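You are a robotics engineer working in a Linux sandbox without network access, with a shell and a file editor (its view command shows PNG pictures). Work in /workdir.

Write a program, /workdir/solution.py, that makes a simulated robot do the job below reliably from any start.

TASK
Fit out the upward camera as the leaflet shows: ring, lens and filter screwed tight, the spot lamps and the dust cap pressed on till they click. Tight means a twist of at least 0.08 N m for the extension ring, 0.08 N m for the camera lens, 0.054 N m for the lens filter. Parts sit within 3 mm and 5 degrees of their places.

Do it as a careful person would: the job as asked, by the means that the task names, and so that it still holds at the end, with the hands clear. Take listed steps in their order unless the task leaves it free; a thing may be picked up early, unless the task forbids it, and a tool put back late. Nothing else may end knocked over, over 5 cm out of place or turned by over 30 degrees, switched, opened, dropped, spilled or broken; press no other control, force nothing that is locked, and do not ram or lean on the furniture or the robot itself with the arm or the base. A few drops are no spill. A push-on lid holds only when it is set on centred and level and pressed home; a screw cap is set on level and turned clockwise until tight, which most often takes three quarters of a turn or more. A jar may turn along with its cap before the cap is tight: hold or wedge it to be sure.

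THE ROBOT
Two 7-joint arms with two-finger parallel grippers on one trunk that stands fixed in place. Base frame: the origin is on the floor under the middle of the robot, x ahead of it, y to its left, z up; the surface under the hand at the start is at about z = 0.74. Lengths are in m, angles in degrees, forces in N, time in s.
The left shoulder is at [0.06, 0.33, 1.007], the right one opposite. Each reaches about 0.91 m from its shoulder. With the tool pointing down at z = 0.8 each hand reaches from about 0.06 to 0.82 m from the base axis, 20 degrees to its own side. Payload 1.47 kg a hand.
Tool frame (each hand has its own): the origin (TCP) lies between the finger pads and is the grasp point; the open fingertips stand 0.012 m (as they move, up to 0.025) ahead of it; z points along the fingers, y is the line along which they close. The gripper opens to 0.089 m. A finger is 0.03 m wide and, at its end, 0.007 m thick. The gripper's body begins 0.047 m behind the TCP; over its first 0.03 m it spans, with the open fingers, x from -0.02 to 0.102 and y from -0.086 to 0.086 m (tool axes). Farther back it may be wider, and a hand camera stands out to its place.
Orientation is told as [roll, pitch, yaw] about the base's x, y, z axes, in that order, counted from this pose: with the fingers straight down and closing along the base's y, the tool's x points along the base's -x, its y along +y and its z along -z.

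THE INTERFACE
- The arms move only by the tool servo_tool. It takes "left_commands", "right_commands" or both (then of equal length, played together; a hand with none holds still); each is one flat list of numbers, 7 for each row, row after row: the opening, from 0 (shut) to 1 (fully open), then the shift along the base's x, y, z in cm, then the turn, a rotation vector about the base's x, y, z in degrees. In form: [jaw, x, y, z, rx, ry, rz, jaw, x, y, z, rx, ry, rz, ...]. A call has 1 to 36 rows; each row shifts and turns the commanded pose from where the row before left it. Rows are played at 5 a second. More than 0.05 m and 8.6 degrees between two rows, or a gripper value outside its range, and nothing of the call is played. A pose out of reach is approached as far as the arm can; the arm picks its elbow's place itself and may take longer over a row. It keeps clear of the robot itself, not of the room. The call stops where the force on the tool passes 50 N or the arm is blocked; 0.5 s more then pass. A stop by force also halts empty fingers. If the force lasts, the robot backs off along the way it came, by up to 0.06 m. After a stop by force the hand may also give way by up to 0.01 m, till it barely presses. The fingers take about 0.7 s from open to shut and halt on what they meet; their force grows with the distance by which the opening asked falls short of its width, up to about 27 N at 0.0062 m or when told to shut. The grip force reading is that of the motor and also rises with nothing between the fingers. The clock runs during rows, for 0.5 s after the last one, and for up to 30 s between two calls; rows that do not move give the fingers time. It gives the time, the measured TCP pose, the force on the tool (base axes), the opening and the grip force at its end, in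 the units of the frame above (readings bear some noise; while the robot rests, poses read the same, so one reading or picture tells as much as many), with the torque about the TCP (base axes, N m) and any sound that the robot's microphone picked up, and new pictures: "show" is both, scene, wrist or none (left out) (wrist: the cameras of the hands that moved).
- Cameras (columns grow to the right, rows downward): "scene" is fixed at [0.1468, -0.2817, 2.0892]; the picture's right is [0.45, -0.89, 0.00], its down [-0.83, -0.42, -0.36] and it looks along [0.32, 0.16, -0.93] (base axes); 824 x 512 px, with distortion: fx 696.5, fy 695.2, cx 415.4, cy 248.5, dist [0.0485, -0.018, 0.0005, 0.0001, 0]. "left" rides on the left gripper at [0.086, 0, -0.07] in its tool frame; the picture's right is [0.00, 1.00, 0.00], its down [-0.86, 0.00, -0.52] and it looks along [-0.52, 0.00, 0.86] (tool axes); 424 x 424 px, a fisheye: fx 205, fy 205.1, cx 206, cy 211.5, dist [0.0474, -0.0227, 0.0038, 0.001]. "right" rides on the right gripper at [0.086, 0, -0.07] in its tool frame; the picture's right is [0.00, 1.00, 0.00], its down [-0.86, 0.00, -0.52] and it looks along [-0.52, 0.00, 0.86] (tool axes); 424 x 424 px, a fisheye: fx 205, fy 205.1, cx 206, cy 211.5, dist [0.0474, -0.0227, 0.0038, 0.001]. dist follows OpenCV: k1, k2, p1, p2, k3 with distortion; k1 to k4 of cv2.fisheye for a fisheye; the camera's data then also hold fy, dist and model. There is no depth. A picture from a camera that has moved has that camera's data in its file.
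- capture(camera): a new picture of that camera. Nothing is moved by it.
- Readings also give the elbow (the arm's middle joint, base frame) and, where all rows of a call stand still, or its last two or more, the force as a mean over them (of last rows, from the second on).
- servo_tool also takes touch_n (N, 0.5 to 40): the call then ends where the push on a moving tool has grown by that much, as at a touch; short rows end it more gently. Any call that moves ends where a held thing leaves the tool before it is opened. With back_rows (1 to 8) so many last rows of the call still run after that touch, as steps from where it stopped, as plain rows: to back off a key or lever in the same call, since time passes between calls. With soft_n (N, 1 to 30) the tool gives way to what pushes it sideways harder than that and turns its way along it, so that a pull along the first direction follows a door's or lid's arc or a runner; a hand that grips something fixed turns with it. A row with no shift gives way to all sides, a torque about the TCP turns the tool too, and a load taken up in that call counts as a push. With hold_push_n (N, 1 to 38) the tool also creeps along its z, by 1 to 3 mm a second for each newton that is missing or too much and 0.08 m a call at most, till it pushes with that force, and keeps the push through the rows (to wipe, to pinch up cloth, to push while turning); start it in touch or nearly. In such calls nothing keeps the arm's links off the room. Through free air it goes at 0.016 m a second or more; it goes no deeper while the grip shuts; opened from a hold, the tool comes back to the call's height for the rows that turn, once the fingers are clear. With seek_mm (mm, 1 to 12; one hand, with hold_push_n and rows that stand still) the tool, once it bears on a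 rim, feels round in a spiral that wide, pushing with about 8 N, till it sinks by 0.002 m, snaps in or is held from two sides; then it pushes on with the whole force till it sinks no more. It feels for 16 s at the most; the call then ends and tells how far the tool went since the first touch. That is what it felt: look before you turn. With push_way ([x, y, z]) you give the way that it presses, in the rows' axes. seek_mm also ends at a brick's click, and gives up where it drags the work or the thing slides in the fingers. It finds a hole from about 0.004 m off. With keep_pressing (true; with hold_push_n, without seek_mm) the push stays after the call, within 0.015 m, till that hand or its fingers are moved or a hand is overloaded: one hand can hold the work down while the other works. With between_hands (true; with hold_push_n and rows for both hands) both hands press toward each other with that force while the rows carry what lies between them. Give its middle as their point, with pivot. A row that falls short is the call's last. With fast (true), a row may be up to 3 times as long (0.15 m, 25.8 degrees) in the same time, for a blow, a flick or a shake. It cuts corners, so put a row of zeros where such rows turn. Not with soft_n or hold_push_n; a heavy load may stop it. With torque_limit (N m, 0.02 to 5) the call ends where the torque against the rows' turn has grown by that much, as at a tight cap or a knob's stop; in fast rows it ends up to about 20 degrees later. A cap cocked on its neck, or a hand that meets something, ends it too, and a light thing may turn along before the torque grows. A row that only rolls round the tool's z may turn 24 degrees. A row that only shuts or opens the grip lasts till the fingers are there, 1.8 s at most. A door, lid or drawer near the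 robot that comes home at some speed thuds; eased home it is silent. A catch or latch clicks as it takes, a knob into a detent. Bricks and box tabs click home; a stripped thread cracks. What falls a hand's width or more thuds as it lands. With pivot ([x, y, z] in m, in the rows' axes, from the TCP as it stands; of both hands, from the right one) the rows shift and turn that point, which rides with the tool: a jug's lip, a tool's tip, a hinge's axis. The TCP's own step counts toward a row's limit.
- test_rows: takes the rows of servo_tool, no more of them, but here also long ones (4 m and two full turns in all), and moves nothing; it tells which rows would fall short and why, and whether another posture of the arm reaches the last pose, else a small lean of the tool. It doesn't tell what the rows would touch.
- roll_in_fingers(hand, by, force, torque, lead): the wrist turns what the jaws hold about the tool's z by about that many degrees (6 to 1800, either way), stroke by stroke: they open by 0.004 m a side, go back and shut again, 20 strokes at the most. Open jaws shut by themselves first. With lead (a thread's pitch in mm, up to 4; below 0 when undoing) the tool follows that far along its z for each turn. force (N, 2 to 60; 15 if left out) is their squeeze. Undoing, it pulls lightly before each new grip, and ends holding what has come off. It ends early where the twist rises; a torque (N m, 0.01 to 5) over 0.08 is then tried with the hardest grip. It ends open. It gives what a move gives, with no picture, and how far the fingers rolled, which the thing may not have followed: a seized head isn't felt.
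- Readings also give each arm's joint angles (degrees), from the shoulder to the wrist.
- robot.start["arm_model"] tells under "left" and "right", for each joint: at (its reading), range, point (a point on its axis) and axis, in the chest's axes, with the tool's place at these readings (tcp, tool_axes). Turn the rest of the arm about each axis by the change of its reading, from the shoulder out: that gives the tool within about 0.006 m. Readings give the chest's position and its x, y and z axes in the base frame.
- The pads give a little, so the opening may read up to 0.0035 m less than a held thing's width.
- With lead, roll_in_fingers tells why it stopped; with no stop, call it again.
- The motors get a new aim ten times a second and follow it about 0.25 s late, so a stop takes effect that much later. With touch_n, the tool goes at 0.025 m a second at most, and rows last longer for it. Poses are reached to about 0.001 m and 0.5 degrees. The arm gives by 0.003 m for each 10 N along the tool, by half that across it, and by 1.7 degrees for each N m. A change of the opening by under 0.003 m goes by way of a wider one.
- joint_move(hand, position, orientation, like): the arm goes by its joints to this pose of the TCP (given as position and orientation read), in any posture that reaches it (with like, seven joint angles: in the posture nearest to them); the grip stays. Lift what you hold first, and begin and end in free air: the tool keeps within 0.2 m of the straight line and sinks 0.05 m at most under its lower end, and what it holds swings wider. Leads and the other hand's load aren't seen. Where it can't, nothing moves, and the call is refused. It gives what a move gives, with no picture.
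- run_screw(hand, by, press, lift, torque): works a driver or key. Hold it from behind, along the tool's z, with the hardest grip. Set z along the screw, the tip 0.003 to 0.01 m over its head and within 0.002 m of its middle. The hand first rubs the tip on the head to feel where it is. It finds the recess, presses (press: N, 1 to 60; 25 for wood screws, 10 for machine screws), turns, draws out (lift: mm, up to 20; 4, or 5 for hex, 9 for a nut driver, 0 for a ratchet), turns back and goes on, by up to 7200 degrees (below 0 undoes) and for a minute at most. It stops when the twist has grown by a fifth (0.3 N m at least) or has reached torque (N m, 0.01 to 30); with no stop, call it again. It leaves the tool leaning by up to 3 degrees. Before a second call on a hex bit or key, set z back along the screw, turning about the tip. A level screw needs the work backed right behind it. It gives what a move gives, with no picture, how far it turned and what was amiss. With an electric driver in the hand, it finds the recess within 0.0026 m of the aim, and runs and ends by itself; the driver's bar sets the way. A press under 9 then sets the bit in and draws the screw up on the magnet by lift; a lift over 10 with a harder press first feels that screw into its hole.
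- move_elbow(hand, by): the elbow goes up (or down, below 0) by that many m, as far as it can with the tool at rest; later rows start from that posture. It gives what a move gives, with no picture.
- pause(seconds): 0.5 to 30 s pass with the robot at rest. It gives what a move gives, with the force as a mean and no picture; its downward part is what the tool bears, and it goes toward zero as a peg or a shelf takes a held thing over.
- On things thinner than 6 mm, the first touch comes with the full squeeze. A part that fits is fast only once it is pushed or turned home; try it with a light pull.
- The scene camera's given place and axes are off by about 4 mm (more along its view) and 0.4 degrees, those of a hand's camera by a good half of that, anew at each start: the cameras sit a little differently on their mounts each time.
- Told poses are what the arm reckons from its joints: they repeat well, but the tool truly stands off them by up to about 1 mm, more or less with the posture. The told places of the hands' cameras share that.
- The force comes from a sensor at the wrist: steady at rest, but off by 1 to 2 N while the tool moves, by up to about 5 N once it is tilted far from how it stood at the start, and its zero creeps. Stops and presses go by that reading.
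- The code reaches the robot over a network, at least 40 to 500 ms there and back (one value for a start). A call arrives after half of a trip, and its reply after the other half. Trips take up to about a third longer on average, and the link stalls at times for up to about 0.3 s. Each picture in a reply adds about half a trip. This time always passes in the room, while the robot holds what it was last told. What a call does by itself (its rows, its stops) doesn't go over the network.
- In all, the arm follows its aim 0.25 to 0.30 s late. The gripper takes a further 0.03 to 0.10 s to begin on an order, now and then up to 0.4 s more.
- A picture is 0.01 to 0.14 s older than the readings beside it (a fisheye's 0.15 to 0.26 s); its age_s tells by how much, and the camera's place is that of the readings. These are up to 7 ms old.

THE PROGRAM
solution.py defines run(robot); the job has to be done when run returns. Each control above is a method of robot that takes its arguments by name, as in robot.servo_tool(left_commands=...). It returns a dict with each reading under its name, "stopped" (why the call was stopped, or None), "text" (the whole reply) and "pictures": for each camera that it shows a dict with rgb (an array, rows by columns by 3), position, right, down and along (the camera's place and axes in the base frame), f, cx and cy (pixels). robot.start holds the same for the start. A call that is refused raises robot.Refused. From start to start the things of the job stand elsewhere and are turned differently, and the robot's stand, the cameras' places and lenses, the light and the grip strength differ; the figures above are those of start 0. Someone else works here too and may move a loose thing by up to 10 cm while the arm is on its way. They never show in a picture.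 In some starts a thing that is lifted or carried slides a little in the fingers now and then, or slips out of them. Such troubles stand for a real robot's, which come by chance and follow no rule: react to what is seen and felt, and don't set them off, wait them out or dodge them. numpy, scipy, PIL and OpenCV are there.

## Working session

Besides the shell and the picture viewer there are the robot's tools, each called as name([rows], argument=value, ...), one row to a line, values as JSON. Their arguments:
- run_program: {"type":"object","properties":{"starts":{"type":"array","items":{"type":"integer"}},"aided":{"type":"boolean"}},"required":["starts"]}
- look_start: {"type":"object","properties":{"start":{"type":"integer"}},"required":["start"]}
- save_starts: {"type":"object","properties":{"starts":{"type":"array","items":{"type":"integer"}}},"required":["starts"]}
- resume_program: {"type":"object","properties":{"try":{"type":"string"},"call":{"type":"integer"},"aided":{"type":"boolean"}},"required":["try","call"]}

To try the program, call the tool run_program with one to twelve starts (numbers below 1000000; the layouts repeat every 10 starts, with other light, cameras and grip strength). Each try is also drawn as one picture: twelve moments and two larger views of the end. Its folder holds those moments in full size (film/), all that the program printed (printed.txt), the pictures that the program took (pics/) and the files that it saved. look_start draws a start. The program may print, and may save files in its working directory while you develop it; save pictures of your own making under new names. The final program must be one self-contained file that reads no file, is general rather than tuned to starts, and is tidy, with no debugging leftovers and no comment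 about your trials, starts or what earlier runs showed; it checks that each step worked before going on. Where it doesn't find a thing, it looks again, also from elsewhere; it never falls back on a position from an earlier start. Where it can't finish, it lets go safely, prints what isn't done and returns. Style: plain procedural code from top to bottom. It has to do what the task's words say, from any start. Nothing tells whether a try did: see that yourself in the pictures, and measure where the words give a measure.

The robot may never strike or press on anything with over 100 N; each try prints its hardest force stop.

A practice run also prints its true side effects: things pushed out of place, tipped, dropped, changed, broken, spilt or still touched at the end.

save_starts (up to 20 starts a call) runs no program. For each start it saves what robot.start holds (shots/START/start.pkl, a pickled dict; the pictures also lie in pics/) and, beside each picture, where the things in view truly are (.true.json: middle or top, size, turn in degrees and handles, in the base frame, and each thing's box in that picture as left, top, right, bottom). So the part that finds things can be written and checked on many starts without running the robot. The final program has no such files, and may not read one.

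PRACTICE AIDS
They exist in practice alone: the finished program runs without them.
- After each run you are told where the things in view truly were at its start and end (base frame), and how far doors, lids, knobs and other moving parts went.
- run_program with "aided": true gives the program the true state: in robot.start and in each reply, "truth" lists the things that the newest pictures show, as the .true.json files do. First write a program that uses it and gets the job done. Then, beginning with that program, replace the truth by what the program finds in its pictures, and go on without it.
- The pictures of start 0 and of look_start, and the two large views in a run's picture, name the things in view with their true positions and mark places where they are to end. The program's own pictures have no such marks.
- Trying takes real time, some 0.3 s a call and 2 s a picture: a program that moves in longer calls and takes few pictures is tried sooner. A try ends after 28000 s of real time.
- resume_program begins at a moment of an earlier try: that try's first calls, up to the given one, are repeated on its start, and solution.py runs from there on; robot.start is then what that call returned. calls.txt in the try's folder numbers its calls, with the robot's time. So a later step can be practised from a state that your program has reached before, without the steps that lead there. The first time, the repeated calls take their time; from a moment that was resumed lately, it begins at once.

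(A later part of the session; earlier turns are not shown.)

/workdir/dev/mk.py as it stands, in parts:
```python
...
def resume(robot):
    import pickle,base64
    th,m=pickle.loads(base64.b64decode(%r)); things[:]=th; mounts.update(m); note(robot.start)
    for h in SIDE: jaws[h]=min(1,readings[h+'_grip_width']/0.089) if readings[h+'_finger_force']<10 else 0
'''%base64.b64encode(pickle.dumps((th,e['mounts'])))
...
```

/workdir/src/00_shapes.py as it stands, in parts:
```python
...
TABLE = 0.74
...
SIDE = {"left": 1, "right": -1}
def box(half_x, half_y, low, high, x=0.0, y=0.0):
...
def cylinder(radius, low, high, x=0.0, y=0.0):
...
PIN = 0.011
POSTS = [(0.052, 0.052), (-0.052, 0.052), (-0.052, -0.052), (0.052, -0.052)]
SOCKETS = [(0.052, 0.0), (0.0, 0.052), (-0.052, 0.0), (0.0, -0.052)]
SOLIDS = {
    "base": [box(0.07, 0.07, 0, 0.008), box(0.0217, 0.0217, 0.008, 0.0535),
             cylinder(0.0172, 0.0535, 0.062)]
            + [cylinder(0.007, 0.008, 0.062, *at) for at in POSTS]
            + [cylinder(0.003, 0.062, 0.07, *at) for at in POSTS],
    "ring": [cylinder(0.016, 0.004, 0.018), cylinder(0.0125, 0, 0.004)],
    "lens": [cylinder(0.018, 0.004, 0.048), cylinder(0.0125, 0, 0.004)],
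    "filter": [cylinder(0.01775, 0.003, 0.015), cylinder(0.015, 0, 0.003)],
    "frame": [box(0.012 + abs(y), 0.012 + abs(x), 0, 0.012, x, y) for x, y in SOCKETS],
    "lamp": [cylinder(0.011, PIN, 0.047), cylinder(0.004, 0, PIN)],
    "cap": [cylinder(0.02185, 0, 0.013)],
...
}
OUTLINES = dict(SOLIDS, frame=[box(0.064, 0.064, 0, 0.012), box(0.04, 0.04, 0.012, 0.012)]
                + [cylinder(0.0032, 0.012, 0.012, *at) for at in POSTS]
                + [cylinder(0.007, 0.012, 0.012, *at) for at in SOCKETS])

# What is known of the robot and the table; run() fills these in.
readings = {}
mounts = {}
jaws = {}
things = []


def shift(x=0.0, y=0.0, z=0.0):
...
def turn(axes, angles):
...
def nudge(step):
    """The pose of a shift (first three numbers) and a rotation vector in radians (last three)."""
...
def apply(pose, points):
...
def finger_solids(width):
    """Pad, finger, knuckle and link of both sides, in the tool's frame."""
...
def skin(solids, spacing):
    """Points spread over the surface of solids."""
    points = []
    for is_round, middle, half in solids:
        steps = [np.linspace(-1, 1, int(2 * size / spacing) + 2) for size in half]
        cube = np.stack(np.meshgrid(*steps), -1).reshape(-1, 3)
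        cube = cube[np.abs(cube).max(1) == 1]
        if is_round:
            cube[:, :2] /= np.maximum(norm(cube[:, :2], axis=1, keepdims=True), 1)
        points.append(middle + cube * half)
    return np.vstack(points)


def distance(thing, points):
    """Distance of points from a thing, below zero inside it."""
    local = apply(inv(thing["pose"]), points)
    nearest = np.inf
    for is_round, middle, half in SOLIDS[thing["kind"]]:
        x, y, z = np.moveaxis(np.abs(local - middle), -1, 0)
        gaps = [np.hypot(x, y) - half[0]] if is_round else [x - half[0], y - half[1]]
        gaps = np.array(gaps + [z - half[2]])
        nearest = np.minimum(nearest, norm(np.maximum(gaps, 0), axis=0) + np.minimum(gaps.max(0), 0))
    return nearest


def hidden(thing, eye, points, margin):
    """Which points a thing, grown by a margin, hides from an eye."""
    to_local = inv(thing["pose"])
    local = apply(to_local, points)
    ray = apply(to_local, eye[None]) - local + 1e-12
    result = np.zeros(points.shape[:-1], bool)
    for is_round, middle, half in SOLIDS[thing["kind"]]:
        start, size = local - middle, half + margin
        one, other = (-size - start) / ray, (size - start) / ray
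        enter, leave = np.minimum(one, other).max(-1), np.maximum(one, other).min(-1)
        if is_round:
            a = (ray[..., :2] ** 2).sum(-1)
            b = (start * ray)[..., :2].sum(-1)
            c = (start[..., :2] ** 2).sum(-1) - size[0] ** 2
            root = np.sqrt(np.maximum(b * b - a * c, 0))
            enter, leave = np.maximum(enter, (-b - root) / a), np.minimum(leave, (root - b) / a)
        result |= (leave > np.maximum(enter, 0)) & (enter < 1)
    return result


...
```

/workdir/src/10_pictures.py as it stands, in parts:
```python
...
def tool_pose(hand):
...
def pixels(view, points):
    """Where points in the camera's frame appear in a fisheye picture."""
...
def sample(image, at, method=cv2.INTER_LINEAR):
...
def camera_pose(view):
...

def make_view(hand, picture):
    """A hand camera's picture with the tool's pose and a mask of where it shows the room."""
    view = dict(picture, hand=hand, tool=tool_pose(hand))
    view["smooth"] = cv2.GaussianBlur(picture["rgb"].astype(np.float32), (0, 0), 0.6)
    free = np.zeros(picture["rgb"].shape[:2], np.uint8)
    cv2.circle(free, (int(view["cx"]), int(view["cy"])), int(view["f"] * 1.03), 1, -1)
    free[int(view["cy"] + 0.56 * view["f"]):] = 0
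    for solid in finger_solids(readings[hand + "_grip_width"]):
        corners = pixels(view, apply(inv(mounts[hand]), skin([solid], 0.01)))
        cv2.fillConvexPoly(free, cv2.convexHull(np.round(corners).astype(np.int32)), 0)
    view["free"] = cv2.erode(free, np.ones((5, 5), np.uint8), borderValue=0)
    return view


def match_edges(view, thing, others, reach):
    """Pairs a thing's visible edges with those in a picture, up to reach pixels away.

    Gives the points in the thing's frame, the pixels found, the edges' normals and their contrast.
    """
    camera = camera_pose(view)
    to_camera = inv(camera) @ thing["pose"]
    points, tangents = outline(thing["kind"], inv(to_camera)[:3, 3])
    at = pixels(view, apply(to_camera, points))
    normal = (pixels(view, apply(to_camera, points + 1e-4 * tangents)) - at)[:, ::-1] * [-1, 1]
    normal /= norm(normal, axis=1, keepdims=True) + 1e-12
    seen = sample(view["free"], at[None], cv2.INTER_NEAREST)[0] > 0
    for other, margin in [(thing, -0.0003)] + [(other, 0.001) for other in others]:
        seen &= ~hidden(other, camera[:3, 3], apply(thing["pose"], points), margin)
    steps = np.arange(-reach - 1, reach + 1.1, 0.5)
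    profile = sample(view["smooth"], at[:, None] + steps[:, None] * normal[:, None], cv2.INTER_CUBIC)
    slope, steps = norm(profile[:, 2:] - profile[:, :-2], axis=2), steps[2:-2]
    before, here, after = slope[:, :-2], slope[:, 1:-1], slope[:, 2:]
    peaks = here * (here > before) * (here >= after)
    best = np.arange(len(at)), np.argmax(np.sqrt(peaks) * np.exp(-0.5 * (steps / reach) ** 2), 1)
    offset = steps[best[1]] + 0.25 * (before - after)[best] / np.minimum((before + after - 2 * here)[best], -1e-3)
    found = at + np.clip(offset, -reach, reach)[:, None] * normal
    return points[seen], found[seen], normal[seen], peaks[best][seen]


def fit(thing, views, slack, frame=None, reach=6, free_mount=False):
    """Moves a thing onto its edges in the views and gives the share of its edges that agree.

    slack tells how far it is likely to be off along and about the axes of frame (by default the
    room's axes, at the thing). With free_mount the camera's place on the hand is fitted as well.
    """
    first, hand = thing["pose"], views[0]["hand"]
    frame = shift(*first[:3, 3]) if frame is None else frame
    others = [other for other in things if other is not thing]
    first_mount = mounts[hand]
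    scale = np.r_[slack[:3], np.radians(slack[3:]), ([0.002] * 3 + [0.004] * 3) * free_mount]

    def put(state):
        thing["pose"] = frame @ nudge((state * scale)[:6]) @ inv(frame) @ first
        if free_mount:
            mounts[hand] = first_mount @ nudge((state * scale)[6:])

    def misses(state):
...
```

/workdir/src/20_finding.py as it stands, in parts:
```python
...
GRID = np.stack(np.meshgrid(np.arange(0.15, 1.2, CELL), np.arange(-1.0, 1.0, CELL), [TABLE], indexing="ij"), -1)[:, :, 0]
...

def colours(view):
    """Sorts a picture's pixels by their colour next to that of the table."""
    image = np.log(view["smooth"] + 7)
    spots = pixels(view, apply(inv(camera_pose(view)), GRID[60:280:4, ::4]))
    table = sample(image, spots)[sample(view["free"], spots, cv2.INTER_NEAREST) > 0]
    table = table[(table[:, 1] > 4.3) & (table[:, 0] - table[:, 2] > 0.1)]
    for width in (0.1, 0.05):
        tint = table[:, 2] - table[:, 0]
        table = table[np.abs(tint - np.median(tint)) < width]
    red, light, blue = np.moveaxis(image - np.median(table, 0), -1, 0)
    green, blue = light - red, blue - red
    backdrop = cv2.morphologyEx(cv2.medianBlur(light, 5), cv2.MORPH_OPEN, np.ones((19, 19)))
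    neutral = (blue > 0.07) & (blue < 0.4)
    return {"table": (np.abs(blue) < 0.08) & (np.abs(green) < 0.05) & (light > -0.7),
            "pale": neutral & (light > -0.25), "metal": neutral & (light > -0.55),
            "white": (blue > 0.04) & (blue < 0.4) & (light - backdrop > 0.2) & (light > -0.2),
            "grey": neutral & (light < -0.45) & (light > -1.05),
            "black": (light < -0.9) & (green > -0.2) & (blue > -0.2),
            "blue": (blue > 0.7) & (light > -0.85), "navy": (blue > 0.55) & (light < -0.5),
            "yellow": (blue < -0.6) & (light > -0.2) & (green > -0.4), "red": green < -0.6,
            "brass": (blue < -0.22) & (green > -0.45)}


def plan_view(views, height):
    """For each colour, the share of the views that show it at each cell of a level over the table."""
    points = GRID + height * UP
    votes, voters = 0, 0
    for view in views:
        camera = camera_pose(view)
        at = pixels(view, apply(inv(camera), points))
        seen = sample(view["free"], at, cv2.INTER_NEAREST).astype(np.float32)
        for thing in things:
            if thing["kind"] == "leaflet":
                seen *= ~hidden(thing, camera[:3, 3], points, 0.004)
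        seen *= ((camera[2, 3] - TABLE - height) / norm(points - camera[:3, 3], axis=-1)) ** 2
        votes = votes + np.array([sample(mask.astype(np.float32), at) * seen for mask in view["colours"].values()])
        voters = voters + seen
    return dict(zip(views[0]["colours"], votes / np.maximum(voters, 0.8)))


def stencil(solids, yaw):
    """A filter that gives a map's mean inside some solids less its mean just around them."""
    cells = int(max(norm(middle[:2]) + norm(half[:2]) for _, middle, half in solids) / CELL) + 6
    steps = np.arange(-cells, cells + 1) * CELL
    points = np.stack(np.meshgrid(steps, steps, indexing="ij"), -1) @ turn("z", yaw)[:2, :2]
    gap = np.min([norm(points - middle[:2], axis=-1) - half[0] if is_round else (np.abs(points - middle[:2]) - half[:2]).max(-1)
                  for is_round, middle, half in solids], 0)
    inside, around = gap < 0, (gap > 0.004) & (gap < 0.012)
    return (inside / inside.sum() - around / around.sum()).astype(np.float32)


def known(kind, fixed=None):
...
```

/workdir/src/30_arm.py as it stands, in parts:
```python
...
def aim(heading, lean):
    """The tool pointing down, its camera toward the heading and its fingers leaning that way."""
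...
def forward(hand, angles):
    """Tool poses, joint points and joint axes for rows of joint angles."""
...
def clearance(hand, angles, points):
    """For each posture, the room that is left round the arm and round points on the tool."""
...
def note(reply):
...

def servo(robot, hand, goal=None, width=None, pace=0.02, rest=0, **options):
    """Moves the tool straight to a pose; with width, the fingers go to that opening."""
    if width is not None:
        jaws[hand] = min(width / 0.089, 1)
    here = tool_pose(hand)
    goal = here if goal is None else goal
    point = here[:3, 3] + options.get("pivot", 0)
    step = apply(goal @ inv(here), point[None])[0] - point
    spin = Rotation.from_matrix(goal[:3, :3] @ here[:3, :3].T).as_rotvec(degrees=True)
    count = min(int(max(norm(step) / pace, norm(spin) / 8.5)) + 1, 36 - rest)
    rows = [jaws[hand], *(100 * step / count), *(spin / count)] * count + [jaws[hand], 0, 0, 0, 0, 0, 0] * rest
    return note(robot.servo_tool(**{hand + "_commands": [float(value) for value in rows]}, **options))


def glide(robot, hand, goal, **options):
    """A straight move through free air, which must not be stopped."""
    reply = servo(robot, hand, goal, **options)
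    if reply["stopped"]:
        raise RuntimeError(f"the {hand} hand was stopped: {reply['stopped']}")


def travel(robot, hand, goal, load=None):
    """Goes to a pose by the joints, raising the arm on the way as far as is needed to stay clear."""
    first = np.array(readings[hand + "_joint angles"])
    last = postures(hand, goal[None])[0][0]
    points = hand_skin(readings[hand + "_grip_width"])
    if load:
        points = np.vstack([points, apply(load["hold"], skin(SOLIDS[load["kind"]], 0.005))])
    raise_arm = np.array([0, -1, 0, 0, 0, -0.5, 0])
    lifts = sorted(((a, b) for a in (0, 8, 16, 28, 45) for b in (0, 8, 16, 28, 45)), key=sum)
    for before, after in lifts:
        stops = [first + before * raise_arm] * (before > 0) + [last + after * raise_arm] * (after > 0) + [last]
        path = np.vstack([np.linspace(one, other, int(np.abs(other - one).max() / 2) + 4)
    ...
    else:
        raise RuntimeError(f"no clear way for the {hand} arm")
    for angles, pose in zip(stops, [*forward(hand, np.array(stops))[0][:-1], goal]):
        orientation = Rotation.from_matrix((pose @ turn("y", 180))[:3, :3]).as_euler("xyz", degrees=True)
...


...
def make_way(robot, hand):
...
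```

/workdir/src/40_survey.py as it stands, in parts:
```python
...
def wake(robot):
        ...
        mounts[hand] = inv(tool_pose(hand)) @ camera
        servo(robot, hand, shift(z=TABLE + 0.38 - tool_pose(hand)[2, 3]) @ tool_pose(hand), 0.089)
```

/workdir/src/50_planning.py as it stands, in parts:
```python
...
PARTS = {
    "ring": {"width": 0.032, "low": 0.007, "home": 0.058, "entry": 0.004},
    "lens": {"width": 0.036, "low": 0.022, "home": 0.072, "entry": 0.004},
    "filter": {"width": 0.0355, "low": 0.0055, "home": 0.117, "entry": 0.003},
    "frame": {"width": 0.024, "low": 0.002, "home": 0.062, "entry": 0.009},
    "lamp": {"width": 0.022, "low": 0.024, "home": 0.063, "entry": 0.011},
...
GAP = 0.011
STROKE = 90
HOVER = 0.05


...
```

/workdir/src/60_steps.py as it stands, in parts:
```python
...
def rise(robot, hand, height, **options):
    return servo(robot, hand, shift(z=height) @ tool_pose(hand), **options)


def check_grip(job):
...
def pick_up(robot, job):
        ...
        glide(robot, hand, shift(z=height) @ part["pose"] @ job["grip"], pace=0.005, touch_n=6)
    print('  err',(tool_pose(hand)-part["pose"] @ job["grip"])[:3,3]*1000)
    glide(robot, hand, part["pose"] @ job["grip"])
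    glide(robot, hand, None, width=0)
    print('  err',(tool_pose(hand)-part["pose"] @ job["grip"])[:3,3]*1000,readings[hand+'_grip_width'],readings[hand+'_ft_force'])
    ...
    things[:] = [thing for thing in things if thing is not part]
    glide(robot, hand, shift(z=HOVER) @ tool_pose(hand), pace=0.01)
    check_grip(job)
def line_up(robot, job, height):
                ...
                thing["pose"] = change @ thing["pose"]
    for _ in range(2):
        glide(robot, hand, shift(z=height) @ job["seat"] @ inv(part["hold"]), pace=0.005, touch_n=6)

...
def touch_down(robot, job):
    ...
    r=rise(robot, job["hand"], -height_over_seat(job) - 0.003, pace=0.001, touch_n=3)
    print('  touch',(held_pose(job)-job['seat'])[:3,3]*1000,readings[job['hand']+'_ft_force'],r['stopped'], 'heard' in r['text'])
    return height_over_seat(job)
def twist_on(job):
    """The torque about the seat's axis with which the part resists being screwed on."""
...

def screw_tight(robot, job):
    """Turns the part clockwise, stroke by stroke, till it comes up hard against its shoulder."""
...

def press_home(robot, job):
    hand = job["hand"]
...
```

```bash
cd /workdir && cat > dev/ed.py <<'E'
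def ed(f,*pairs):
    import glob
    f=glob.glob('/workdir/src/%s*'%f)[0]; s=open(f).read()
    for a,b in zip(pairs[::2],pairs[1::2]):
        if isinstance(a,tuple):
            i=s.index(a[0]); j=s.index(a[1],i+1) if a[1] else len(s); s=s[:i]+b+s[j:]
        else:
            assert s.count(a)==1,(s.count(a),a); s=s.replace(a,b)
    open(f,'w').write(s)
E
python3 - <<'E'
exec(open('/workdir/dev/ed.py').read())
ed('00',
('    "ring": [cyl','    "frame": [box'),'''    "ring": [cylinder(0.0157, 0.004, 0.0178), cylinder(0.0125, 0, 0.004)],
    "lens": [cylinder(0.0179, 0.0055, 0.048), cylinder(0.0125, 0, 0.0055)],
    "filter": [cylinder(0.0176, 0.0035, 0.0145), cylinder(0.015, 0, 0.0035)],
''',
"cylinder(0.011, PIN, 0.047)","cylinder(0.0106, PIN, 0.047)",
('OUTLINES = dict(','# What is known'),'''OUTLINES = dict(
    SOLIDS,
    ring=SOLIDS["ring"] + [cylinder(0.0128, 0.0176, 0.0176)],
    filter=SOLIDS["filter"] + [cylinder(0.0151, 0.0145, 0.0145)],
    lamp=SOLIDS["lamp"] + [cylinder(0.009, 0.0468, 0.0468)],
    frame=[box(0.064, 0.064, 0, 0.012), box(0.04, 0.04, 0.012, 0.012)]
    + [cylinder(0.0032, 0.012, 0.012, *at) for at in POSTS]
    + [cylinder(0.007, 0.012, 0.012, *at) for at in SOCKETS])

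''',
'''def hidden(thing, eye, points, margin):
    """Which points a thing, grown by a margin, hides from an eye."""
    to_local = inv(thing["pose"])''','''def hidden(solids, pose, eye, points, margin):
    """Which points some solids, grown by a margin, hide from an eye."""
    to_local = inv(pose)''',
'''    for is_round, middle, half in SOLIDS[thing["kind"]]:
        start,''','''    for is_round, middle, half in solids:
        start,''')
ed('10',
('def make_view','def match_edges'),'''def in_picture(view, at):
    """Which pixels lie inside the fisheye's circle and above the gripper's body."""
    offset = (at - [view["cx"], view["cy"]]) / view["f"]
    return (norm(offset, axis=-1) < 0.97) & (offset[..., 1] < 0.55)


def make_view(hand, picture):
    """A hand camera's picture, with the tool's pose and the fingers' shape at that time."""
    smooth = cv2.GaussianBlur(picture["rgb"].astype(np.float32), (0, 0), 0.6)
    fingers = finger_solids(readings[hand + "_grip_width"])
    return dict(picture, hand=hand, tool=tool_pose(hand), fingers=fingers, smooth=smooth)


''',
('    normal = (pixels(view','    steps = np.arange'),'''    along = pixels(view, apply(to_camera, points + 1e-4 * tangents)) - at
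    along /= norm(along, axis=1, keepdims=True) + 1e-12
    normal = along[:, ::-1] * [-1, 1]
    covers = [(SOLIDS[thing["kind"]], thing["pose"], -0.0003), (view["fingers"], view["tool"], -0.0002)]
    seen = in_picture(view, at)
    for solids, pose, margin in covers + [(SOLIDS[other["kind"]], other["pose"], 0.001) for other in others]:
        seen &= ~hidden(solids, pose, camera[:3, 3], apply(thing["pose"], points), margin)
''',
'''    return points[seen], found[seen], normal[seen], peaks[best][seen]
''','''    ends = sample(view["smooth"], np.array([found + along, found - along]))
    contrast = peaks[best] * (norm(ends[0] - ends[1], axis=1) < 1.2 * peaks[best])
    return points[seen], found[seen], normal[seen], contrast[seen]
''',
'''    others = [other for other in things if other is not thing]
''','''    others = [other for other in things if other is not thing and distance(other, first[None, :3, 3])[0] < 0.12]
''')
ed('20',
('def colours','    table = table[(table'),'''def sees(view, points):
    """Where points appear in a view, and which of them the gripper leaves free."""
    covered = np.zeros(view["rgb"].shape[:2], np.uint8)
    for solid in view["fingers"]:
        corners = pixels(view, apply(inv(mounts[view["hand"]]), skin([solid], 0.01)))
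        cv2.fillConvexPoly(covered, cv2.convexHull(np.round(corners).astype(np.int32)), 1)
    at = pixels(view, apply(inv(camera_pose(view)), points))
    return at, in_picture(view, at) & (sample(cv2.dilate(covered, np.ones((9, 9))), at) == 0)


def colours(view):
    """Sorts a picture's pixels by their colour next to that of the table."""
    image = np.log(view["smooth"] + 7)
    at, seen = sees(view, GRID[60:280:4, ::4])
    table = sample(image, at)[seen]
''',
('        camera = camera_pose(view)\n        at =','        votes = votes'),'''        eye = camera_pose(view)[:3, 3]
        at, seen = sees(view, points)
        for leaflet in known("leaflet"):
            seen[seen] = ~hidden(SOLIDS["leaflet"], leaflet["pose"], eye, points[seen], 0.004)
        seen = (seen * ((eye[2] - TABLE - height) / norm(points - eye, axis=-1)) ** 2).astype(np.float32)
''')
ed('30',
('    for before, after in lifts:','    for angles, pose in zip(stops'),'''    ways = []
    for before, after in lifts:
        stops = [first + before * raise_arm] * (before > 0) + [last + after * raise_arm] * (after > 0) + [last]
        path = np.vstack([np.linspace(one, other, int(np.abs(other - one).max() / 2) + 4)
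                          for one, other in zip([first] + stops, stops)])
        tools = forward(hand, path)[0]
        room = np.minimum(clearance(hand, path, points), apply(tools, points)[..., 2].min(1) - TABLE)
        wanted = [0.7 * room[end] + 0.1 * norm(tools[:, :3, 3] - tools[end, :3, 3], axis=1) for end in (0, -1)]
        ways.append(((room / np.clip(np.minimum(*wanted), 0.001, 0.025))[1:].min(), stops))
        if ways[-1][0] >= 1:
            break
    ease, stops = max(ways, key=lambda way: way[0])
    if ease < 0.2:
        raise RuntimeError(f"there is no clear way for the {hand} arm")
''')
ed('60',
('def screw_tight','def press_home'),'''def turn_part(robot, job, start, angle, **options):
    """Turns the hand about the seat's axis to an angle clockwise from start, following the thread."""
    axis = shift(*(start @ job["part"]["hold"])[:3, 3])
    goal = shift(z=-PITCH * angle / 360) @ axis @ turn("z", -angle) @ inv(axis) @ start
    reply = servo(robot, job["hand"], goal, pivot=(axis - tool_pose(job["hand"]))[:3, 3].tolist(), **options)
    return reply, Rotation.from_matrix((start @ inv(tool_pose(job["hand"])))[:3, :3]).as_rotvec(degrees=True)[2]


def screw_tight(robot, job):
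    """Turns the part clockwise, stroke by stroke, till it comes up hard against its shoulder."""
    hand, kind = job["hand"], job["part"]["kind"]
    start, turned = tool_pose(hand), 0
    for _ in range(18):
        slack = twist_on(job)
        reply, angle = turn_part(robot, job, start, STROKE, torque_limit=0.15)
        if reply['stopped'] or turned==0: print('  stroke',round(turned+angle),'%.3f %.3f'%(slack,twist_on(job)),readings[hand+'_ft_force'],reply['stopped'])
        if reply["stopped"]:
            for goal in angle + np.arange(2, 24, 2):
                _, angle = turn_part(robot, job, start, goal)
                print('    step',round(turned+angle),'%.3f'%twist_on(job),readings[hand+'_ft_force'])
                if twist_on(job) - slack > 0.2:
                    return
        turned += angle
        start = shift(z=-PITCH * angle / 360) @ start
        glide(robot, hand, None, width=PARTS[kind]["width"] + GAP)
        turn_part(robot, job, start, 0)
        glide(robot, hand, None, width=0)
        check_grip(job)
    raise RuntimeError(f"the {kind} does not come tight")


''')
ed('50','STROKE = 90\n','STROKE = 90\nPITCH = 0.0008\n')
E
cat > dev/r3.py <<'E'
def wake(robot): resume(robot)
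def find_base(robot): pass
_survey=survey; _n=[0]
def survey(robot,*a):
    _n[0]+=1
    if _n[0]>1: _survey(robot,*a)
E
python3 dev/mk.py 012_start4 4 dev/r3.py; python3 -c "import solution"
```

```text
(no output)
```

resume_program(try="012_start4", call=122, aided=true)

```text
start 4: the program ran to its end; ended at 513 s after 166 calls; force stops 0; side effects: uc lens is still touched; picture: runs/014_start4/film.png
truly, at the start (base frame, m): lamp frame middle [0.539, -0.153, 0.746], turned -102.0 degrees; extension ring middle [0.637, 0.336, 0.749], turned 177.0 degrees; camera lens middle [0.619, 0.267, 0.764], turned -138.0 degrees; lens filter middle [0.757, 0.268, 0.747], turned 36.0 degrees; spot lamp middle [0.753, 0.084, 0.763], turned 41.0 degrees; spot lamp middle [0.715, 0.187, 0.763], turned 76.0 degrees; spot lamp middle [0.725, -0.199, 0.763], turned -95.0 degrees; spot lamp middle [0.713, -0.019, 0.763], turned 35.0 degrees; dust cap middle [0.543, 0.19, 0.746], turned -126.0 degrees
truly, at the end (base frame, m): lamp frame middle [0.539, -0.153, 0.746], turned -102.0 degrees; extension ring middle [0.64, 0.09, 0.807], turned -168.0 degrees; camera lens middle [0.64, 0.09, 0.837], turned 141.0 degrees; lens filter middle [0.757, 0.268, 0.747], turned 36.0 degrees; spot lamp middle [0.753, 0.084, 0.763], turned 41.0 degrees; spot lamp middle [0.715, 0.187, 0.763], turned 76.0 degrees; spot lamp middle [0.725, -0.199, 0.763], turned -95.0 degrees; spot lamp middle [0.713, -0.019, 0.763], turned 35.0 degrees; dust cap middle [0.543, 0.19, 0.746], turned -126.0 degrees; lamp holder middle [0.78, -0.15, 0.748], turned -90.0 degrees; leaflet middle [0.973, 0.086, 0.873], turned -91.0 degrees
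ring left 0 195.2
  fit#0 t204 l ring q0.83 d [ 0.9 -0.2  0.2] [-0.  0. -0.]
  fit#1 t206 l ring q0.83 d [ 0.4 -0.7  0.3] [ 0.  0. -0.]
  err [-0.5701  0.7615  0.0064]
  err [ 1.1299 -0.0385  1.0064] 0.0319 [0.5, 1.3, 0.5]
  fit#2 t216 l ring q0.76 d [-0.9 -0.3 -1.1] [ 0.2 -0.7 -0. ]
  fit#3 t216 l base q0.83 d [ 1.2  0.  -0.4] [ 0.  0. -0.]
  fit#4 t221 l ring q0.70 d [-0.1 -0.  -0.2] [-0.   0.1 -0. ]
  fit#5 t221 l base q0.74 d [0.1 0.  0.4] [ 0.   0.  -0.1]
  touch [-0.2259 -0.0275  2.6805] [0.1, 0.9, -0.2] stopped in row 6 (left hand): the force on the tool changed by as much as was asked; the commanded pose now lies on the row's line, as far along as the tool got False
  stroke 90 0.001 -0.020 [-0.2, 0.5, -0.6] None
  stroke 1074 -0.001 -0.120 [0.4, 1.0, 0.9] stopped in row 11 (left hand): the torque grew by the amount asked; the commanded pose is now the measured one
    step 1074 0.270 [-0.8, 3.2, 0.8]
  fit#6 t326 l ring q0.72 d [ 0.1 -0.3  0.3] [-0.3 -0.2 -0. ]
lens left 0 325.8
  fit#7 t332 l lens q0.94 d [ 0.3 -0.1 -0.4] [-0.  0.  0.]
  fit#8 t335 l lens q0.95 d [-0.  -0.   0.1] [0. 0. 0.]
  err [ 0.0032  0.8486 -0.1899]
  err [-0.4968  0.1486  0.1101] 0.036 [-0.1, 0.9, 0.1]
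  fit#9 t344 l lens q0.69 d [ 0.1  0.1 -0.2] [ 0.8 -1.3  0. ]
  fit#10 t344 l base q0.64 d [-0.1 -0.2 -0.4] [-0.  -0.   0.1]
  fit#11 t349 l lens q0.64 d [0.3 0.2 0.1] [ 0.2 -0.2 -0. ]
  fit#12 t349 l base q0.75 d [0.1 0.3 0.2] [-0.   0.   0.1]
  touch [-1.1955 -0.4495  2.6815] [-1.6, 0.1, 0.1] stopped in row 6 (left hand): the force on the tool changed by as much as was asked; the commanded pose now lies on the row's line, as far along as the tool got False
  stroke 90 -0.010 0.020 [-1.7, 1.0, -1.6] None
the lens does not come tight
END t 512.9 cpu 4
```

```bash
cd /workdir && grep -n "joint_move\|capture" runs/014_start4/calls.txt | tail -18 | tr '\n' ';'; cat > dev/r4.py <<'E'
def run(robot):
    resume(robot); h='left'; make_way(robot,h)
    G=shift(0.64,0.09,0.9)@aim(15,0); travel(robot,h,G); C=[G]
    def p(tag): T=tool_pose(h); print(tag.ljust(12),readings['t'],np.round((T-C[0])[:3,3]*1000,1),np.round(Rotation.from_matrix((T@inv(C[0]))[:3,:3]).as_rotvec(degrees=True),1),readings[h+'_joint angles'])
    def row(d,n=1,rest=0,**k):
        note(robot.servo_tool(left_commands=[jaws[h],*(np.array(d)/10/n).tolist(),0,0,0]*n+[jaws[h],0,0,0,0,0,0]*rest,**k)); C[0]=shift(*np.array(d)/1000)@C[0]; p(str(d)+('T' if k else ''))
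    def pa(): note(robot.pause(seconds=0.5)); p('pause')
    p('jm'); pa(); pa(); row([0,0,0]); pa(); row([0,0,0]); row([0,0,0],5); pa()
    row([0,0,-20],4,touch_n=6); pa(); pa(); row([0,0,0]); row([0,0,0]); row([0.5,0,0]); pa(); row([0.5,0,0]); row([-0.5,0,0]); row([0,.5,0]); row([0,-.5,0]); pa()
    row([0,0,-20],4); pa(); row([0,0,-3],3); pa(); row([0,0,-3],3,touch_n=3); pa(); row([0,0,-3],3,2,touch_n=3); pa()
    for i in range(4): row([0,0,-1])
    row([0,0,30],3,3); pa()
E
python3 dev/mk.py 012_start4 4 dev/r4.py
```

```text
119:119 192.2 s capture;120:120 193.9 s joint_move;122:122 195.2 s capture;123:123 198.9 s joint_move;125:125 202.3 s joint_move;127:127 203.6 s capture;130:130 206.6 s capture;135:135 214.2 s joint_move;136:136 215.2 s joint_move;138:138 216.6 s capture;142:142 221.2 s capture;195:195 326.0 s capture;197:197 330.5 s joint_move;199:199 331.8 s capture;202:202 334.9 s capture;207:207 342.9 s joint_move;209:209 344.2 s capture;213:213 348.9 s capture;
```

resume_program(try="012_start4", call=122)

```text
start 4: the program ran to its end; ended at 238 s after 35 calls; force stops 0; side effects: none; picture: runs/015_start4/film.png
truly, at the start (base frame, m): lamp frame middle [0.539, -0.153, 0.746], turned -102.0 degrees; extension ring middle [0.637, 0.336, 0.749], turned 177.0 degrees; camera lens middle [0.619, 0.267, 0.764], turned -138.0 degrees; lens filter middle [0.757, 0.268, 0.747], turned 36.0 degrees; spot lamp middle [0.753, 0.084, 0.763], turned 41.0 degrees; spot lamp middle [0.715, 0.187, 0.763], turned 76.0 degrees; spot lamp middle [0.725, -0.199, 0.763], turned -95.0 degrees; spot lamp middle [0.713, -0.019, 0.763], turned 35.0 degrees; dust cap middle [0.543, 0.19, 0.746], turned -126.0 degrees
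truly, at the end (base frame, m): lamp frame middle [0.539, -0.153, 0.746], turned -102.0 degrees; extension ring middle [0.637, 0.336, 0.749], turned 177.0 degrees; camera lens middle [0.619, 0.267, 0.764], turned -138.0 degrees; lens filter middle [0.757, 0.268, 0.747], turned 36.0 degrees; spot lamp middle [0.753, 0.084, 0.763], turned 41.0 degrees; spot lamp middle [0.715, 0.187, 0.763], turned 76.0 degrees; spot lamp middle [0.725, -0.199, 0.763], turned -95.0 degrees; spot lamp middle [0.713, -0.019, 0.763], turned 35.0 degrees; dust cap middle [0.543, 0.19, 0.746], turned -126.0 degrees; lamp holder middle [0.78, -0.15, 0.748], turned -90.0 degrees; leaflet middle [0.973, 0.086, 0.873], turned -91.0 degrees
8, -0.2, 65.0, 37.5]
[0, 0, -20]T 209.8 [-0.4  0.  -0.5] [ 0.  -0.1 -0.1] [22.5, 35.1, 0.1, 82.5, -0.2, 62.3, 37.5]
pause        210.9 [-0.2 -0.1 -0.1] [ 0.1 -0.2 -0.1] [22.5, 35.1, 0.1, 82.5, -0.2, 62.3, 37.5]
pause        212.1 [-0.2 -0.1 -0.2] [ 0.1 -0.2 -0.1] [22.5, 35.1, 0.1, 82.5, -0.2, 62.3, 37.5]
[0, 0, 0]    213.0 [-0.2 -0.1 -0.2] [ 0.1 -0.2 -0.1] [22.5, 35.1, 0.1, 82.5, -0.2, 62.3, 37.5]
[0, 0, 0]    213.9 [-0.2 -0.1 -0.2] [ 0.1 -0.2 -0.1] [22.5, 35.1, 0.1, 82.5, -0.2, 62.3, 37.5]
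[0.5, 0, 0]  214.8 [-0.7 -0.1 -0.2] [ 0.1 -0.2 -0.1] [22.5, 35.1, 0.1, 82.5, -0.2, 62.3, 37.5]
pause        216.0 [-0.7 -0.1 -0.2] [ 0.1 -0.2 -0.1] [22.5, 35.1, 0.1, 82.5, -0.2, 62.3, 37.5]
[0.5, 0, 0]  216.9 [0.4 0.2 0. ] [ 0.1 -0.2 -0.1] [22.4, 35.4, 0.1, 82.0, -0.2, 62.5, 37.4]
[-0.5, 0, 0] 217.8 [ 0.1  0.8 -0.3] [ 0.1 -0.2 -0.1] [22.4, 35.2, 0.1, 82.4, -0.2, 62.3, 37.4]
[0, 0.5, 0]  218.7 [ 0.2  0.3 -0.2] [ 0.1 -0.2 -0.1] [22.4, 35.2, 0.1, 82.4, -0.2, 62.3, 37.4]
[0, -0.5, 0] 219.5 [ 0.1  0.8 -0.2] [ 0.1 -0.2 -0.1] [22.4, 35.2, 0.1, 82.4, -0.2, 62.3, 37.4]
pause        220.7 [ 0.1  0.8 -0.2] [ 0.1 -0.2 -0.1] [22.4, 35.2, 0.1, 82.4, -0.2, 62.3, 37.4]
[0, 0, -20]  222.2 [ 0.3  0.1 -0.2] [ 0.1 -0.2 -0.1] [22.4, 36.5, 0.1, 83.6, -0.2, 59.7, 37.5]
pause        223.3 [0.3 0.1 0. ] [ 0.1 -0.2 -0.1] [22.4, 36.5, 0.1, 83.6, -0.2, 59.7, 37.5]
[0, 0, -3]   224.6 [ 0.3  0.  -0.3] [ 0.1 -0.2 -0.1] [22.4, 36.7, 0.1, 83.8, -0.2, 59.4, 37.5]
pause        225.8 [ 0.3  0.  -0.1] [ 0.1 -0.2 -0.1] [22.4, 36.7, 0.1, 83.8, -0.2, 59.4, 37.5]
[0, 0, -3]T  227.1 [0.1 0.1 0. ] [ 0.1 -0.2 -0.1] [22.4, 36.9, 0.1, 84.0, -0.2, 59.0, 37.5]
pause        228.2 [ 0.   0.1 -0.1] [ 0.1 -0.2 -0.1] [22.4, 36.9, 0.1, 84.0, -0.2, 59.0, 37.5]
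[0, 0, -3]T  229.9 [-0.1  0.1 -0.3] [ 0.1 -0.2 -0.1] [22.4, 37.1, 0.1, 84.2, -0.2, 58.6, 37.5]
pause        231.1 [-0.1  0.1 -0.2] [ 0.1 -0.2 -0.1] [22.4, 37.1, 0.1, 84.2, -0.2, 58.6, 37.5]
[0, 0, -1]   232.0 [ 0.   0.  -0.4] [ 0.1 -0.2 -0.1] [22.4, 37.2, 0.1, 84.2, -0.2, 58.5, 37.5]
[0, 0, -1]   232.9 [-0.1  0.  -0.5] [ 0.1 -0.2 -0.1] [22.4, 37.3, 0.1, 84.3, -0.2, 58.3, 37.5]
[0, 0, -1]   233.8 [ 0.2 -0.1  0.2] [ 0.1 -0.2 -0.1] [22.4, 37.3, 0.1, 84.3, -0.2, 58.2, 37.5]
[0, 0, -1]   234.7 [-0.2  0.1  0.5] [ 0.1 -0.2 -0.1] [22.4, 37.3, 0.1, 84.4, -0.2, 58.2, 37.5]
[0, 0, 30]   236.6 [-0.6  0.3 -0.3] [ 0.1 -0.2 -0.1] [22.4, 35.3, 0.1, 82.7, -0.2, 61.8, 37.5]
pause        237.7 [-0.6  0.3 -0.4] [ 0.1 -0.2 -0.1] [22.4, 35.3, 0.1, 82.7, -0.2, 61.8, 37.5]
END t 237.7 cpu 0
```

```bash
cd /workdir && python3 - <<'E'
exec(open('/workdir/dev/ed.py').read())
ed('00',"jaws = {}\n","targets = {}\njaws = {}\n")
ed('30',
('def servo','def glide'),'''def servo(robot, hand, goal=None, width=None, pace=0.02, rest=0, **options):
    """Moves the tool straight to a pose; with width, the fingers go to that opening.

    Rows count from the pose last commanded, not from the measured one, so that pose is kept track of.
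    """
    if width is not None:
        jaws[hand] = min(width / 0.089, 1)
    here = targets[hand]
    goal = here if goal is None else goal
    point = here[:3, 3] + options.get("pivot", 0)
    step = apply(goal @ inv(here), point[None])[0] - point
    spin = Rotation.from_matrix(goal[:3, :3] @ here[:3, :3].T).as_rotvec(degrees=True)
    count = min(int(max(norm(step) / pace, norm(spin) / 8.5)) + 1, 36 - rest)
    rows = [jaws[hand], *(100 * step / count), *(spin / count)] * count + [jaws[hand], 0, 0, 0, 0, 0, 0] * rest
    reply = note(robot.servo_tool(**{hand + "_commands": [float(value) for value in rows]}, **options))
    if "on the row's line" in (reply["stopped"] or ""):
        share = (tool_pose(hand) - here)[:3, 3] @ step / max(step @ step, 1e-9)
        goal = shift(*point) @ nudge(share * np.r_[step, np.radians(spin)]) @ shift(*-point) @ here
    elif reply["stopped"] or "out of reach" in reply["text"]:
        goal = tool_pose(hand)
    targets[hand] = goal
    return reply


''',
'''        if reply["stopped"]:
            raise RuntimeError(f"the {hand} arm was''','''        targets[hand] = tool_pose(hand) if reply["stopped"] else pose
        if reply["stopped"]:
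            raise RuntimeError(f"the {hand} arm was''')
ed('40','''        servo(robot, hand, shift(z=TABLE''','''        targets[hand] = tool_pose(hand)
        servo(robot, hand, shift(z=TABLE''')
ed('60',"shift(z=height) @ tool_pose(hand), **options","shift(z=height) @ targets[hand], **options",
'''    print('  err',(tool_pose(hand)-part["pose"] @ job["grip"])[:3,3]*1000)
    glide(robot, hand, part["pose"] @ job["grip"])
''','',
"shift(z=HOVER) @ tool_pose(hand)","shift(z=HOVER) @ targets[hand]",
'''    for _ in range(2):
        glide(robot, hand, shift(z=height) @ job["seat"]''','''    glide(robot, hand, shift(z=height) @ job["seat"]''',
"start, turned = tool_pose(hand), 0","start, turned = targets[hand], 0",
'''(axis - tool_pose(job["hand"]))''','''(axis - targets[job["hand"]])''',
'''goal = shift(z=-PITCH * angle / 360) @ axis''','''goal = shift(z=-PITCH * angle / 360 - 0.002 * (angle > 0)) @ axis''',
'''        if reply['stopped'] or turned==0: print('  stroke',round(turned+angle),'%.3f %.3f'%(slack,twist_on(job)),readings[hand+'_ft_force'],reply['stopped'])
''','''        if reply['stopped'] or turned<200: print('  stroke',round(turned+angle),'%.3f %.3f'%(slack,twist_on(job)),readings[hand+'_ft_force'],bool(reply['stopped']))
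''',"r['stopped'], 'heard'","bool(r['stopped']), 'heard'")
s=open('/workdir/dev/mk.py').read().replace("for h in SIDE: jaws","for h in SIDE: targets[h]=tool_pose(h); jaws"); open('/workdir/dev/mk.py','w').write(s)
E
python3 dev/mk.py 014_start4 7 dev/r3.py; python3 -c "import solution"
```

```text
(no output)
```

resume_program(try="014_start4", call=195, aided=true)

```text
start 4: the program ran to its end; ended at 929 s after 358 calls; force stops 0; side effects: none; picture: runs/016_start4/film.png
truly, at the start (base frame, m): lamp frame middle [0.539, -0.153, 0.746], turned -102.0 degrees; extension ring middle [0.637, 0.336, 0.749], turned 177.0 degrees; camera lens middle [0.619, 0.267, 0.764], turned -138.0 degrees; lens filter middle [0.757, 0.268, 0.747], turned 36.0 degrees; spot lamp middle [0.753, 0.084, 0.763], turned 41.0 degrees; spot lamp middle [0.715, 0.187, 0.763], turned 76.0 degrees; spot lamp middle [0.725, -0.199, 0.763], turned -95.0 degrees; spot lamp middle [0.713, -0.019, 0.763], turned 35.0 degrees; dust cap middle [0.543, 0.19, 0.746], turned -126.0 degrees
truly, at the end (base frame, m): lamp frame middle [0.64, 0.09, 0.808], turned -90.0 degrees; extension ring middle [0.64, 0.09, 0.807], turned -168.0 degrees; camera lens middle [0.64, 0.09, 0.836], turned -108.0 degrees; spot lamp middle [0.64, 0.038, 0.829], turned -19.0 degrees; spot lamp middle [0.692, 0.09, 0.829], turned 47.0 degrees; spot lamp middle [0.588, 0.09, 0.829], turned -95.0 degrees; spot lamp middle [0.64, 0.142, 0.829], turned -10.0 degrees; dust cap middle [0.64, 0.09, 0.873], turned -51.0 degrees
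-0.3 -0. ] [-0. -0. -0.]
  fit#38 t818 l lamp q0.67 d [-0.4  0.2  0. ] [-0. -0. -0.]
  err [-0.4581 -0.3985 -0.3162] 0.0221 [-0.3, 0.9, 1.0]
  fit#39 t828 l lamp q0.63 d [ 0.7 -2.5  0.8] [-2.4 -0.7  0. ]
  fit#40 t828 l frame q0.87 d [ 0.  -0.2  0. ] [ 0.  -0.  -0.1]
  fit#41 t831 l lamp q0.61 d [ 0.1 -0.1  0.3] [ 0.1  0.  -0. ]
  fit#42 t831 l frame q0.85 d [ 0.   0.3 -0. ] [ 0.  0. -0.]
  touch [ 0.0396 -0.2711 11.8398] [0.4, 1.0, 1.0] True False
  press [ 0.1396 -0.3711 11.7398] [-0.5, 1.3, 2.8] []
  press [ 0.2396 -0.4711 11.7398] [-1.4, 1.9, 5.7] []
  press [ 0.4624 -1.3554 10.8393] [0.8, -0.4, 2.6] []
  press [ 0.308  -2.024   7.2387] [1.2, -1.0, 1.8] []
  press [ 0.408  -2.124   5.8387] [0.9, -0.9, 2.1] []
  press [ 0.4078 -2.024   4.2387] [0.8, -0.9, 2.9] []
  press [ 0.4471 -1.3308  3.2386] [0.9, -0.2, 3.3] ['heard: snap']
  fit#43 t846 l lamp q0.58 d [ 0.1 -0.1 -0.3] [-0.7  0.8  0. ]
lamp left 10 846.4
  fit#44 t854 l lamp q0.56 d [ 0.8 -0.5 -0.2] [0. 0. 0.]
  fit#45 t858 l lamp q0.85 d [-0.1  0.1  0. ] [-0. -0. -0.]
  err [0.3187 0.0644 0.044 ] 0.0216 [-0.5, 0.9, 0.9]
  fit#46 t868 l lamp q0.61 d [ 0.2 -0.6  0.7] [0.7 0.2 0. ]
  fit#47 t868 l frame q0.81 d [-0.1 -0.1 -0.1] [-0. -0. -0.]
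  fit#48 t871 l lamp q0.55 d [ 0.2 -0.5  0.6] [-0. -0.  0.]
  fit#49 t871 l frame q0.84 d [ 0.3 -0.2  0.5] [-0.  0.  0.]
  touch [ 0.0732 -0.918   4.5982] [0.8, 0.4, 0.5] True False
  press [ 0.0835 -0.9413  4.7023] [2.0, -0.3, 2.0] []
  press [ 0.6507 -0.9341  3.1969] [1.9, -0.7, 2.7] ['heard: snap']
  fit#50 t882 l lamp q0.85 d [-0.  -0.3  1.4] [-1.2 -0.3  0. ]
cap left 0 882.5
  fit#51 t890 l cap q0.96 d [ 0.5  0.3 -0.3] [ 0.  0. -0.]
  fit#52 t893 l cap q0.88 d [ 0.  -0.2 -0.6] [ 0.  0. -0.]
  err [-0.0206  0.6448 -0.0453] 0.0437 [0.3, 1.3, 1.0]
  fit#53 t907 l cap q0.83 d [-0.5  0.2  0.2] [-0.5 -1.9 -0. ]
  fit#54 t907 l frame q0.78 d [-0.1  0.5 -0.4] [-0.  -0.   0.1]
  fit#55 t911 l cap q0.83 d [-0.  0. -0.] [-0.  0. -0.]
  fit#56 t911 l frame q0.77 d [-0.  -0.1 -0.1] [-0.   0.  -0.2]
  touch [ 0.0301 -0.0786  1.345 ] [0.0, 1.2, 1.3] True False
  press [ 0.0737 -0.0904  1.2427] [-0.1, 1.3, 2.6] []
  press [ 0.2172 -0.2022  1.0404] [-1.7, 1.9, 5.6] []
  press [ 0.3291 -0.1586  0.9405] [-2.3, 2.4, 6.8] []
  press [ 0.3608 -0.3141  0.9382] [-1.3, 1.5, 7.9] []
  press [ 0.3608 -0.4141  0.8382] [-2.7, 2.3, 10.7] []
  press [-0.1392 -0.1141 -0.1618] [-5.6, 3.8, 13.1] ['heard: snap']
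  fit#57 t926 l cap q0.79 d [ 0.2  0.1 -0.3] [-0.1 -0.4  0. ]
END t 929.4 cpu 53
```

```bash
cd /workdir; grep -v "fit#.* \(base\|frame\) q0.[78]" runs/016_start4/printed.txt | head -72 | cut -c1-150
```

```text
lens left 0 326.0
  fit#0 t332 l lens q0.95 d [ 0.3 -0.  -0.4] [0. 0. 0.]
  fit#1 t336 l lens q0.94 d [0.1 0.1 0. ] [0. 0. 0.]
  err [-0.1708 -0.0586 -0.3382] 0.036 [0.4, 0.7, 0.2]
  fit#2 t345 l lens q0.69 d [0.2 0.2 0.1] [ 1.2 -2.1 -0. ]
  fit#3 t345 l base q0.68 d [-0.1  0.1 -0. ] [-0.   0.   0.1]
  fit#4 t349 l lens q0.63 d [0.4 0.3 0.1] [ 0.4 -0.7  0. ]
  touch [-1.2021 -0.65    3.0153] [-1.2, -0.3, 0.5] True False
  stroke 90 0.000 0.029 [-2.5, 2.3, 4.0] False
  stroke 180 -0.009 0.021 [-0.4, 1.3, 3.5] False
  stroke 270 0.002 0.020 [-0.5, 1.3, 3.9] False
  stroke 1077 -0.008 -0.147 [1.1, 0.6, 1.3] True
    step 1079 0.147 [-2.2, 1.6, 6.5]
    step 1080 0.506 [-2.0, 0.7, 6.2]
  fit#6 t458 l lens q0.81 d [-0.2  0.4  0.1] [ 0.5  0.2 -0. ]
filter left 0 457.6
  fit#7 t465 l filter q0.81 d [ 0.5  0.  -0.3] [-0. -0. -0.]
  fit#8 t469 l filter q0.76 d [ 0.   0.1 -0.1] [-0. -0. -0.]
  err [-0.3668  0.0422 -0.2955] 0.036 [0.2, 0.7, 0.3]
  fit#9 t478 l filter q0.75 d [-0.  -0.   0.2] [ 0.2 -0.4 -0. ]
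  fit#10 t478 l base q0.68 d [ 0.2 -0.1  0.1] [ 0.   0.  -0.1]
  fit#11 t482 l filter q0.63 d [0.5 0.3 0.3] [ 0.2 -0.4 -0. ]
  touch [-0.1611 -0.0406  2.2129] [-1.4, 1.5, 0.6] True False
  stroke 90 -0.010 0.010 [-1.5, 1.9, 3.9] False
  stroke 180 -0.010 -0.000 [-0.7, 1.1, 3.9] False
  stroke 271 -0.010 -0.009 [1.5, 1.0, 3.4] False
  stroke 1079 -0.010 -0.100 [-0.2, 1.2, 1.1] True
    step 1081 0.089 [-1.9, 2.2, 6.2]
    step 1082 0.428 [-2.9, 1.1, 6.0]
  fit#13 t592 l filter q0.62 d [-0.3  0.2 -0.3] [-0.8  0.2  0. ]
frame left 30 591.5
  fit#14 t601 l frame q0.95 d [1.2 0.4 0.1] [-0.   0.  -0.2]
  fit#15 t605 l frame q0.95 d [ 0.4 -0.2 -0.2] [-0.   0.   0.1]
  err [ 0.6151 -0.2015  0.1545] 0.024 [-0.9, 0.2, 0.0]
  fit#17 t616 l base q0.45 d [-0.7  0.4 -0.1] [ 0.  0. -0.]
  touch [ 0.4487 -0.0297  7.4581] [-2.0, 0.7, -1.5] True False
lamp right 0 630.5
  fit#21 t646 r lamp q0.64 d [-0.1  0.7 -0.1] [0. 0. 0.]
  fit#22 t649 r lamp q0.83 d [-0.4 -0.2 -0.2] [ 0. -0. -0.]
  err [-0.1778 -0.0586  0.1515] 0.0221 [0.2, -0.3, 0.5]
  fit#23 t660 r lamp q0.71 d [1.1 0.2 0.6] [-0.   0.1  0. ]
  fit#24 t660 r frame q0.93 d [-1.1 -0.1  0.4] [-0.  -0.  -0.1]
  fit#25 t663 r lamp q0.65 d [0.1 0.1 0.2] [-0.   0.1  0. ]
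  touch [0.6363 0.1544 8.4307] [0.8, -0.3, -0.2] True False
  press [0.7793 0.119  7.6382] [2.0, 0.1, 0.8] []
  press [0.8389 0.2949 6.2329] [0.9, -0.2, 0.3] []
  press [0.7389 0.2949 5.1329] [0.6, -0.3, 0.2] []
  press [0.8205 0.214  3.7354] [1.9, -0.5, 0.7] []
  press [0.9198 0.4165 3.5354] [0.9, -0.9, 2.2] []
  press [1.3015 0.2354 2.5381] [3.6, 0.6, 2.8] ['heard: snap']
  fit#27 t679 r lamp q0.72 d [-0.2 -0.3 -0.1] [-0.1 -0.4  0. ]
lamp left 0 678.9
  fit#28 t693 l lamp q0.61 d [1.1 0.1 0.1] [0. 0. 0.]
  fit#29 t697 l lamp q0.81 d [ 0.  -0.1  0.1] [-0. -0. -0.]
  err [-0.5809 -0.0816 -0.2423] 0.0216 [0.6, 1.1, 0.5]
  fit#30 t706 l lamp q0.54 d [ 1.9 -0.6  0.9] [-0.5 -1.7 -0. ]
  fit#32 t710 l lamp q0.56 d [ 0.6 -0.1 -0. ] [-0.1 -0.5 -0. ]
  touch [ 0.2242 -0.1272 12.0684] [1.2, 1.2, 0.7] True False
  press [ 0.2242 -0.1272 11.9684] [0.7, 1.3, 2.4] []
  press [ 0.3242 -0.1272 11.9684] [-0.3, 1.8, 5.2] []
  press [ 0.4242 -0.2272 11.9684] [-0.7, 2.0, 6.5] []
  press [ 2.5481 -0.914   9.5744] [4.4, 0.0, 2.3] []
  press [ 2.7107 -0.7554  7.2782] [4.7, 0.1, 1.9] []
  press [ 2.1107 -0.8554  5.7782] [5.0, -0.1, 2.1] []
  press [ 2.4107 -0.9554  4.5782] [4.7, 0.0, 2.2] []
  press [ 2.4107 -0.9554  4.2782] [4.3, 0.2, 3.2] []
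  press [ 2.2481 -0.714   3.3744] [-0.1, 1.2, 5.8] ['heard: snap']
  fit#34 t728 l lamp q0.77 d [ 1.1 -0.4  3.2] [ 0.5  0.4 -0. ]
lamp left 10 727.7
  fit#35 t736 l lamp q0.51 d [ 0.2 -0.2 -0. ] [-0.  0.  0.]
the lamp is not where it was seen
  find#36 t784 n12 leaflet(0.877,0.088)1.3 tote(0.952,0.523)1.0 book(0.959,-0.329)1.7 holder(0.779,-0.149)1.8 cap(0.543,0.190)1.7 lamp(0.752,0.085)1.6
```

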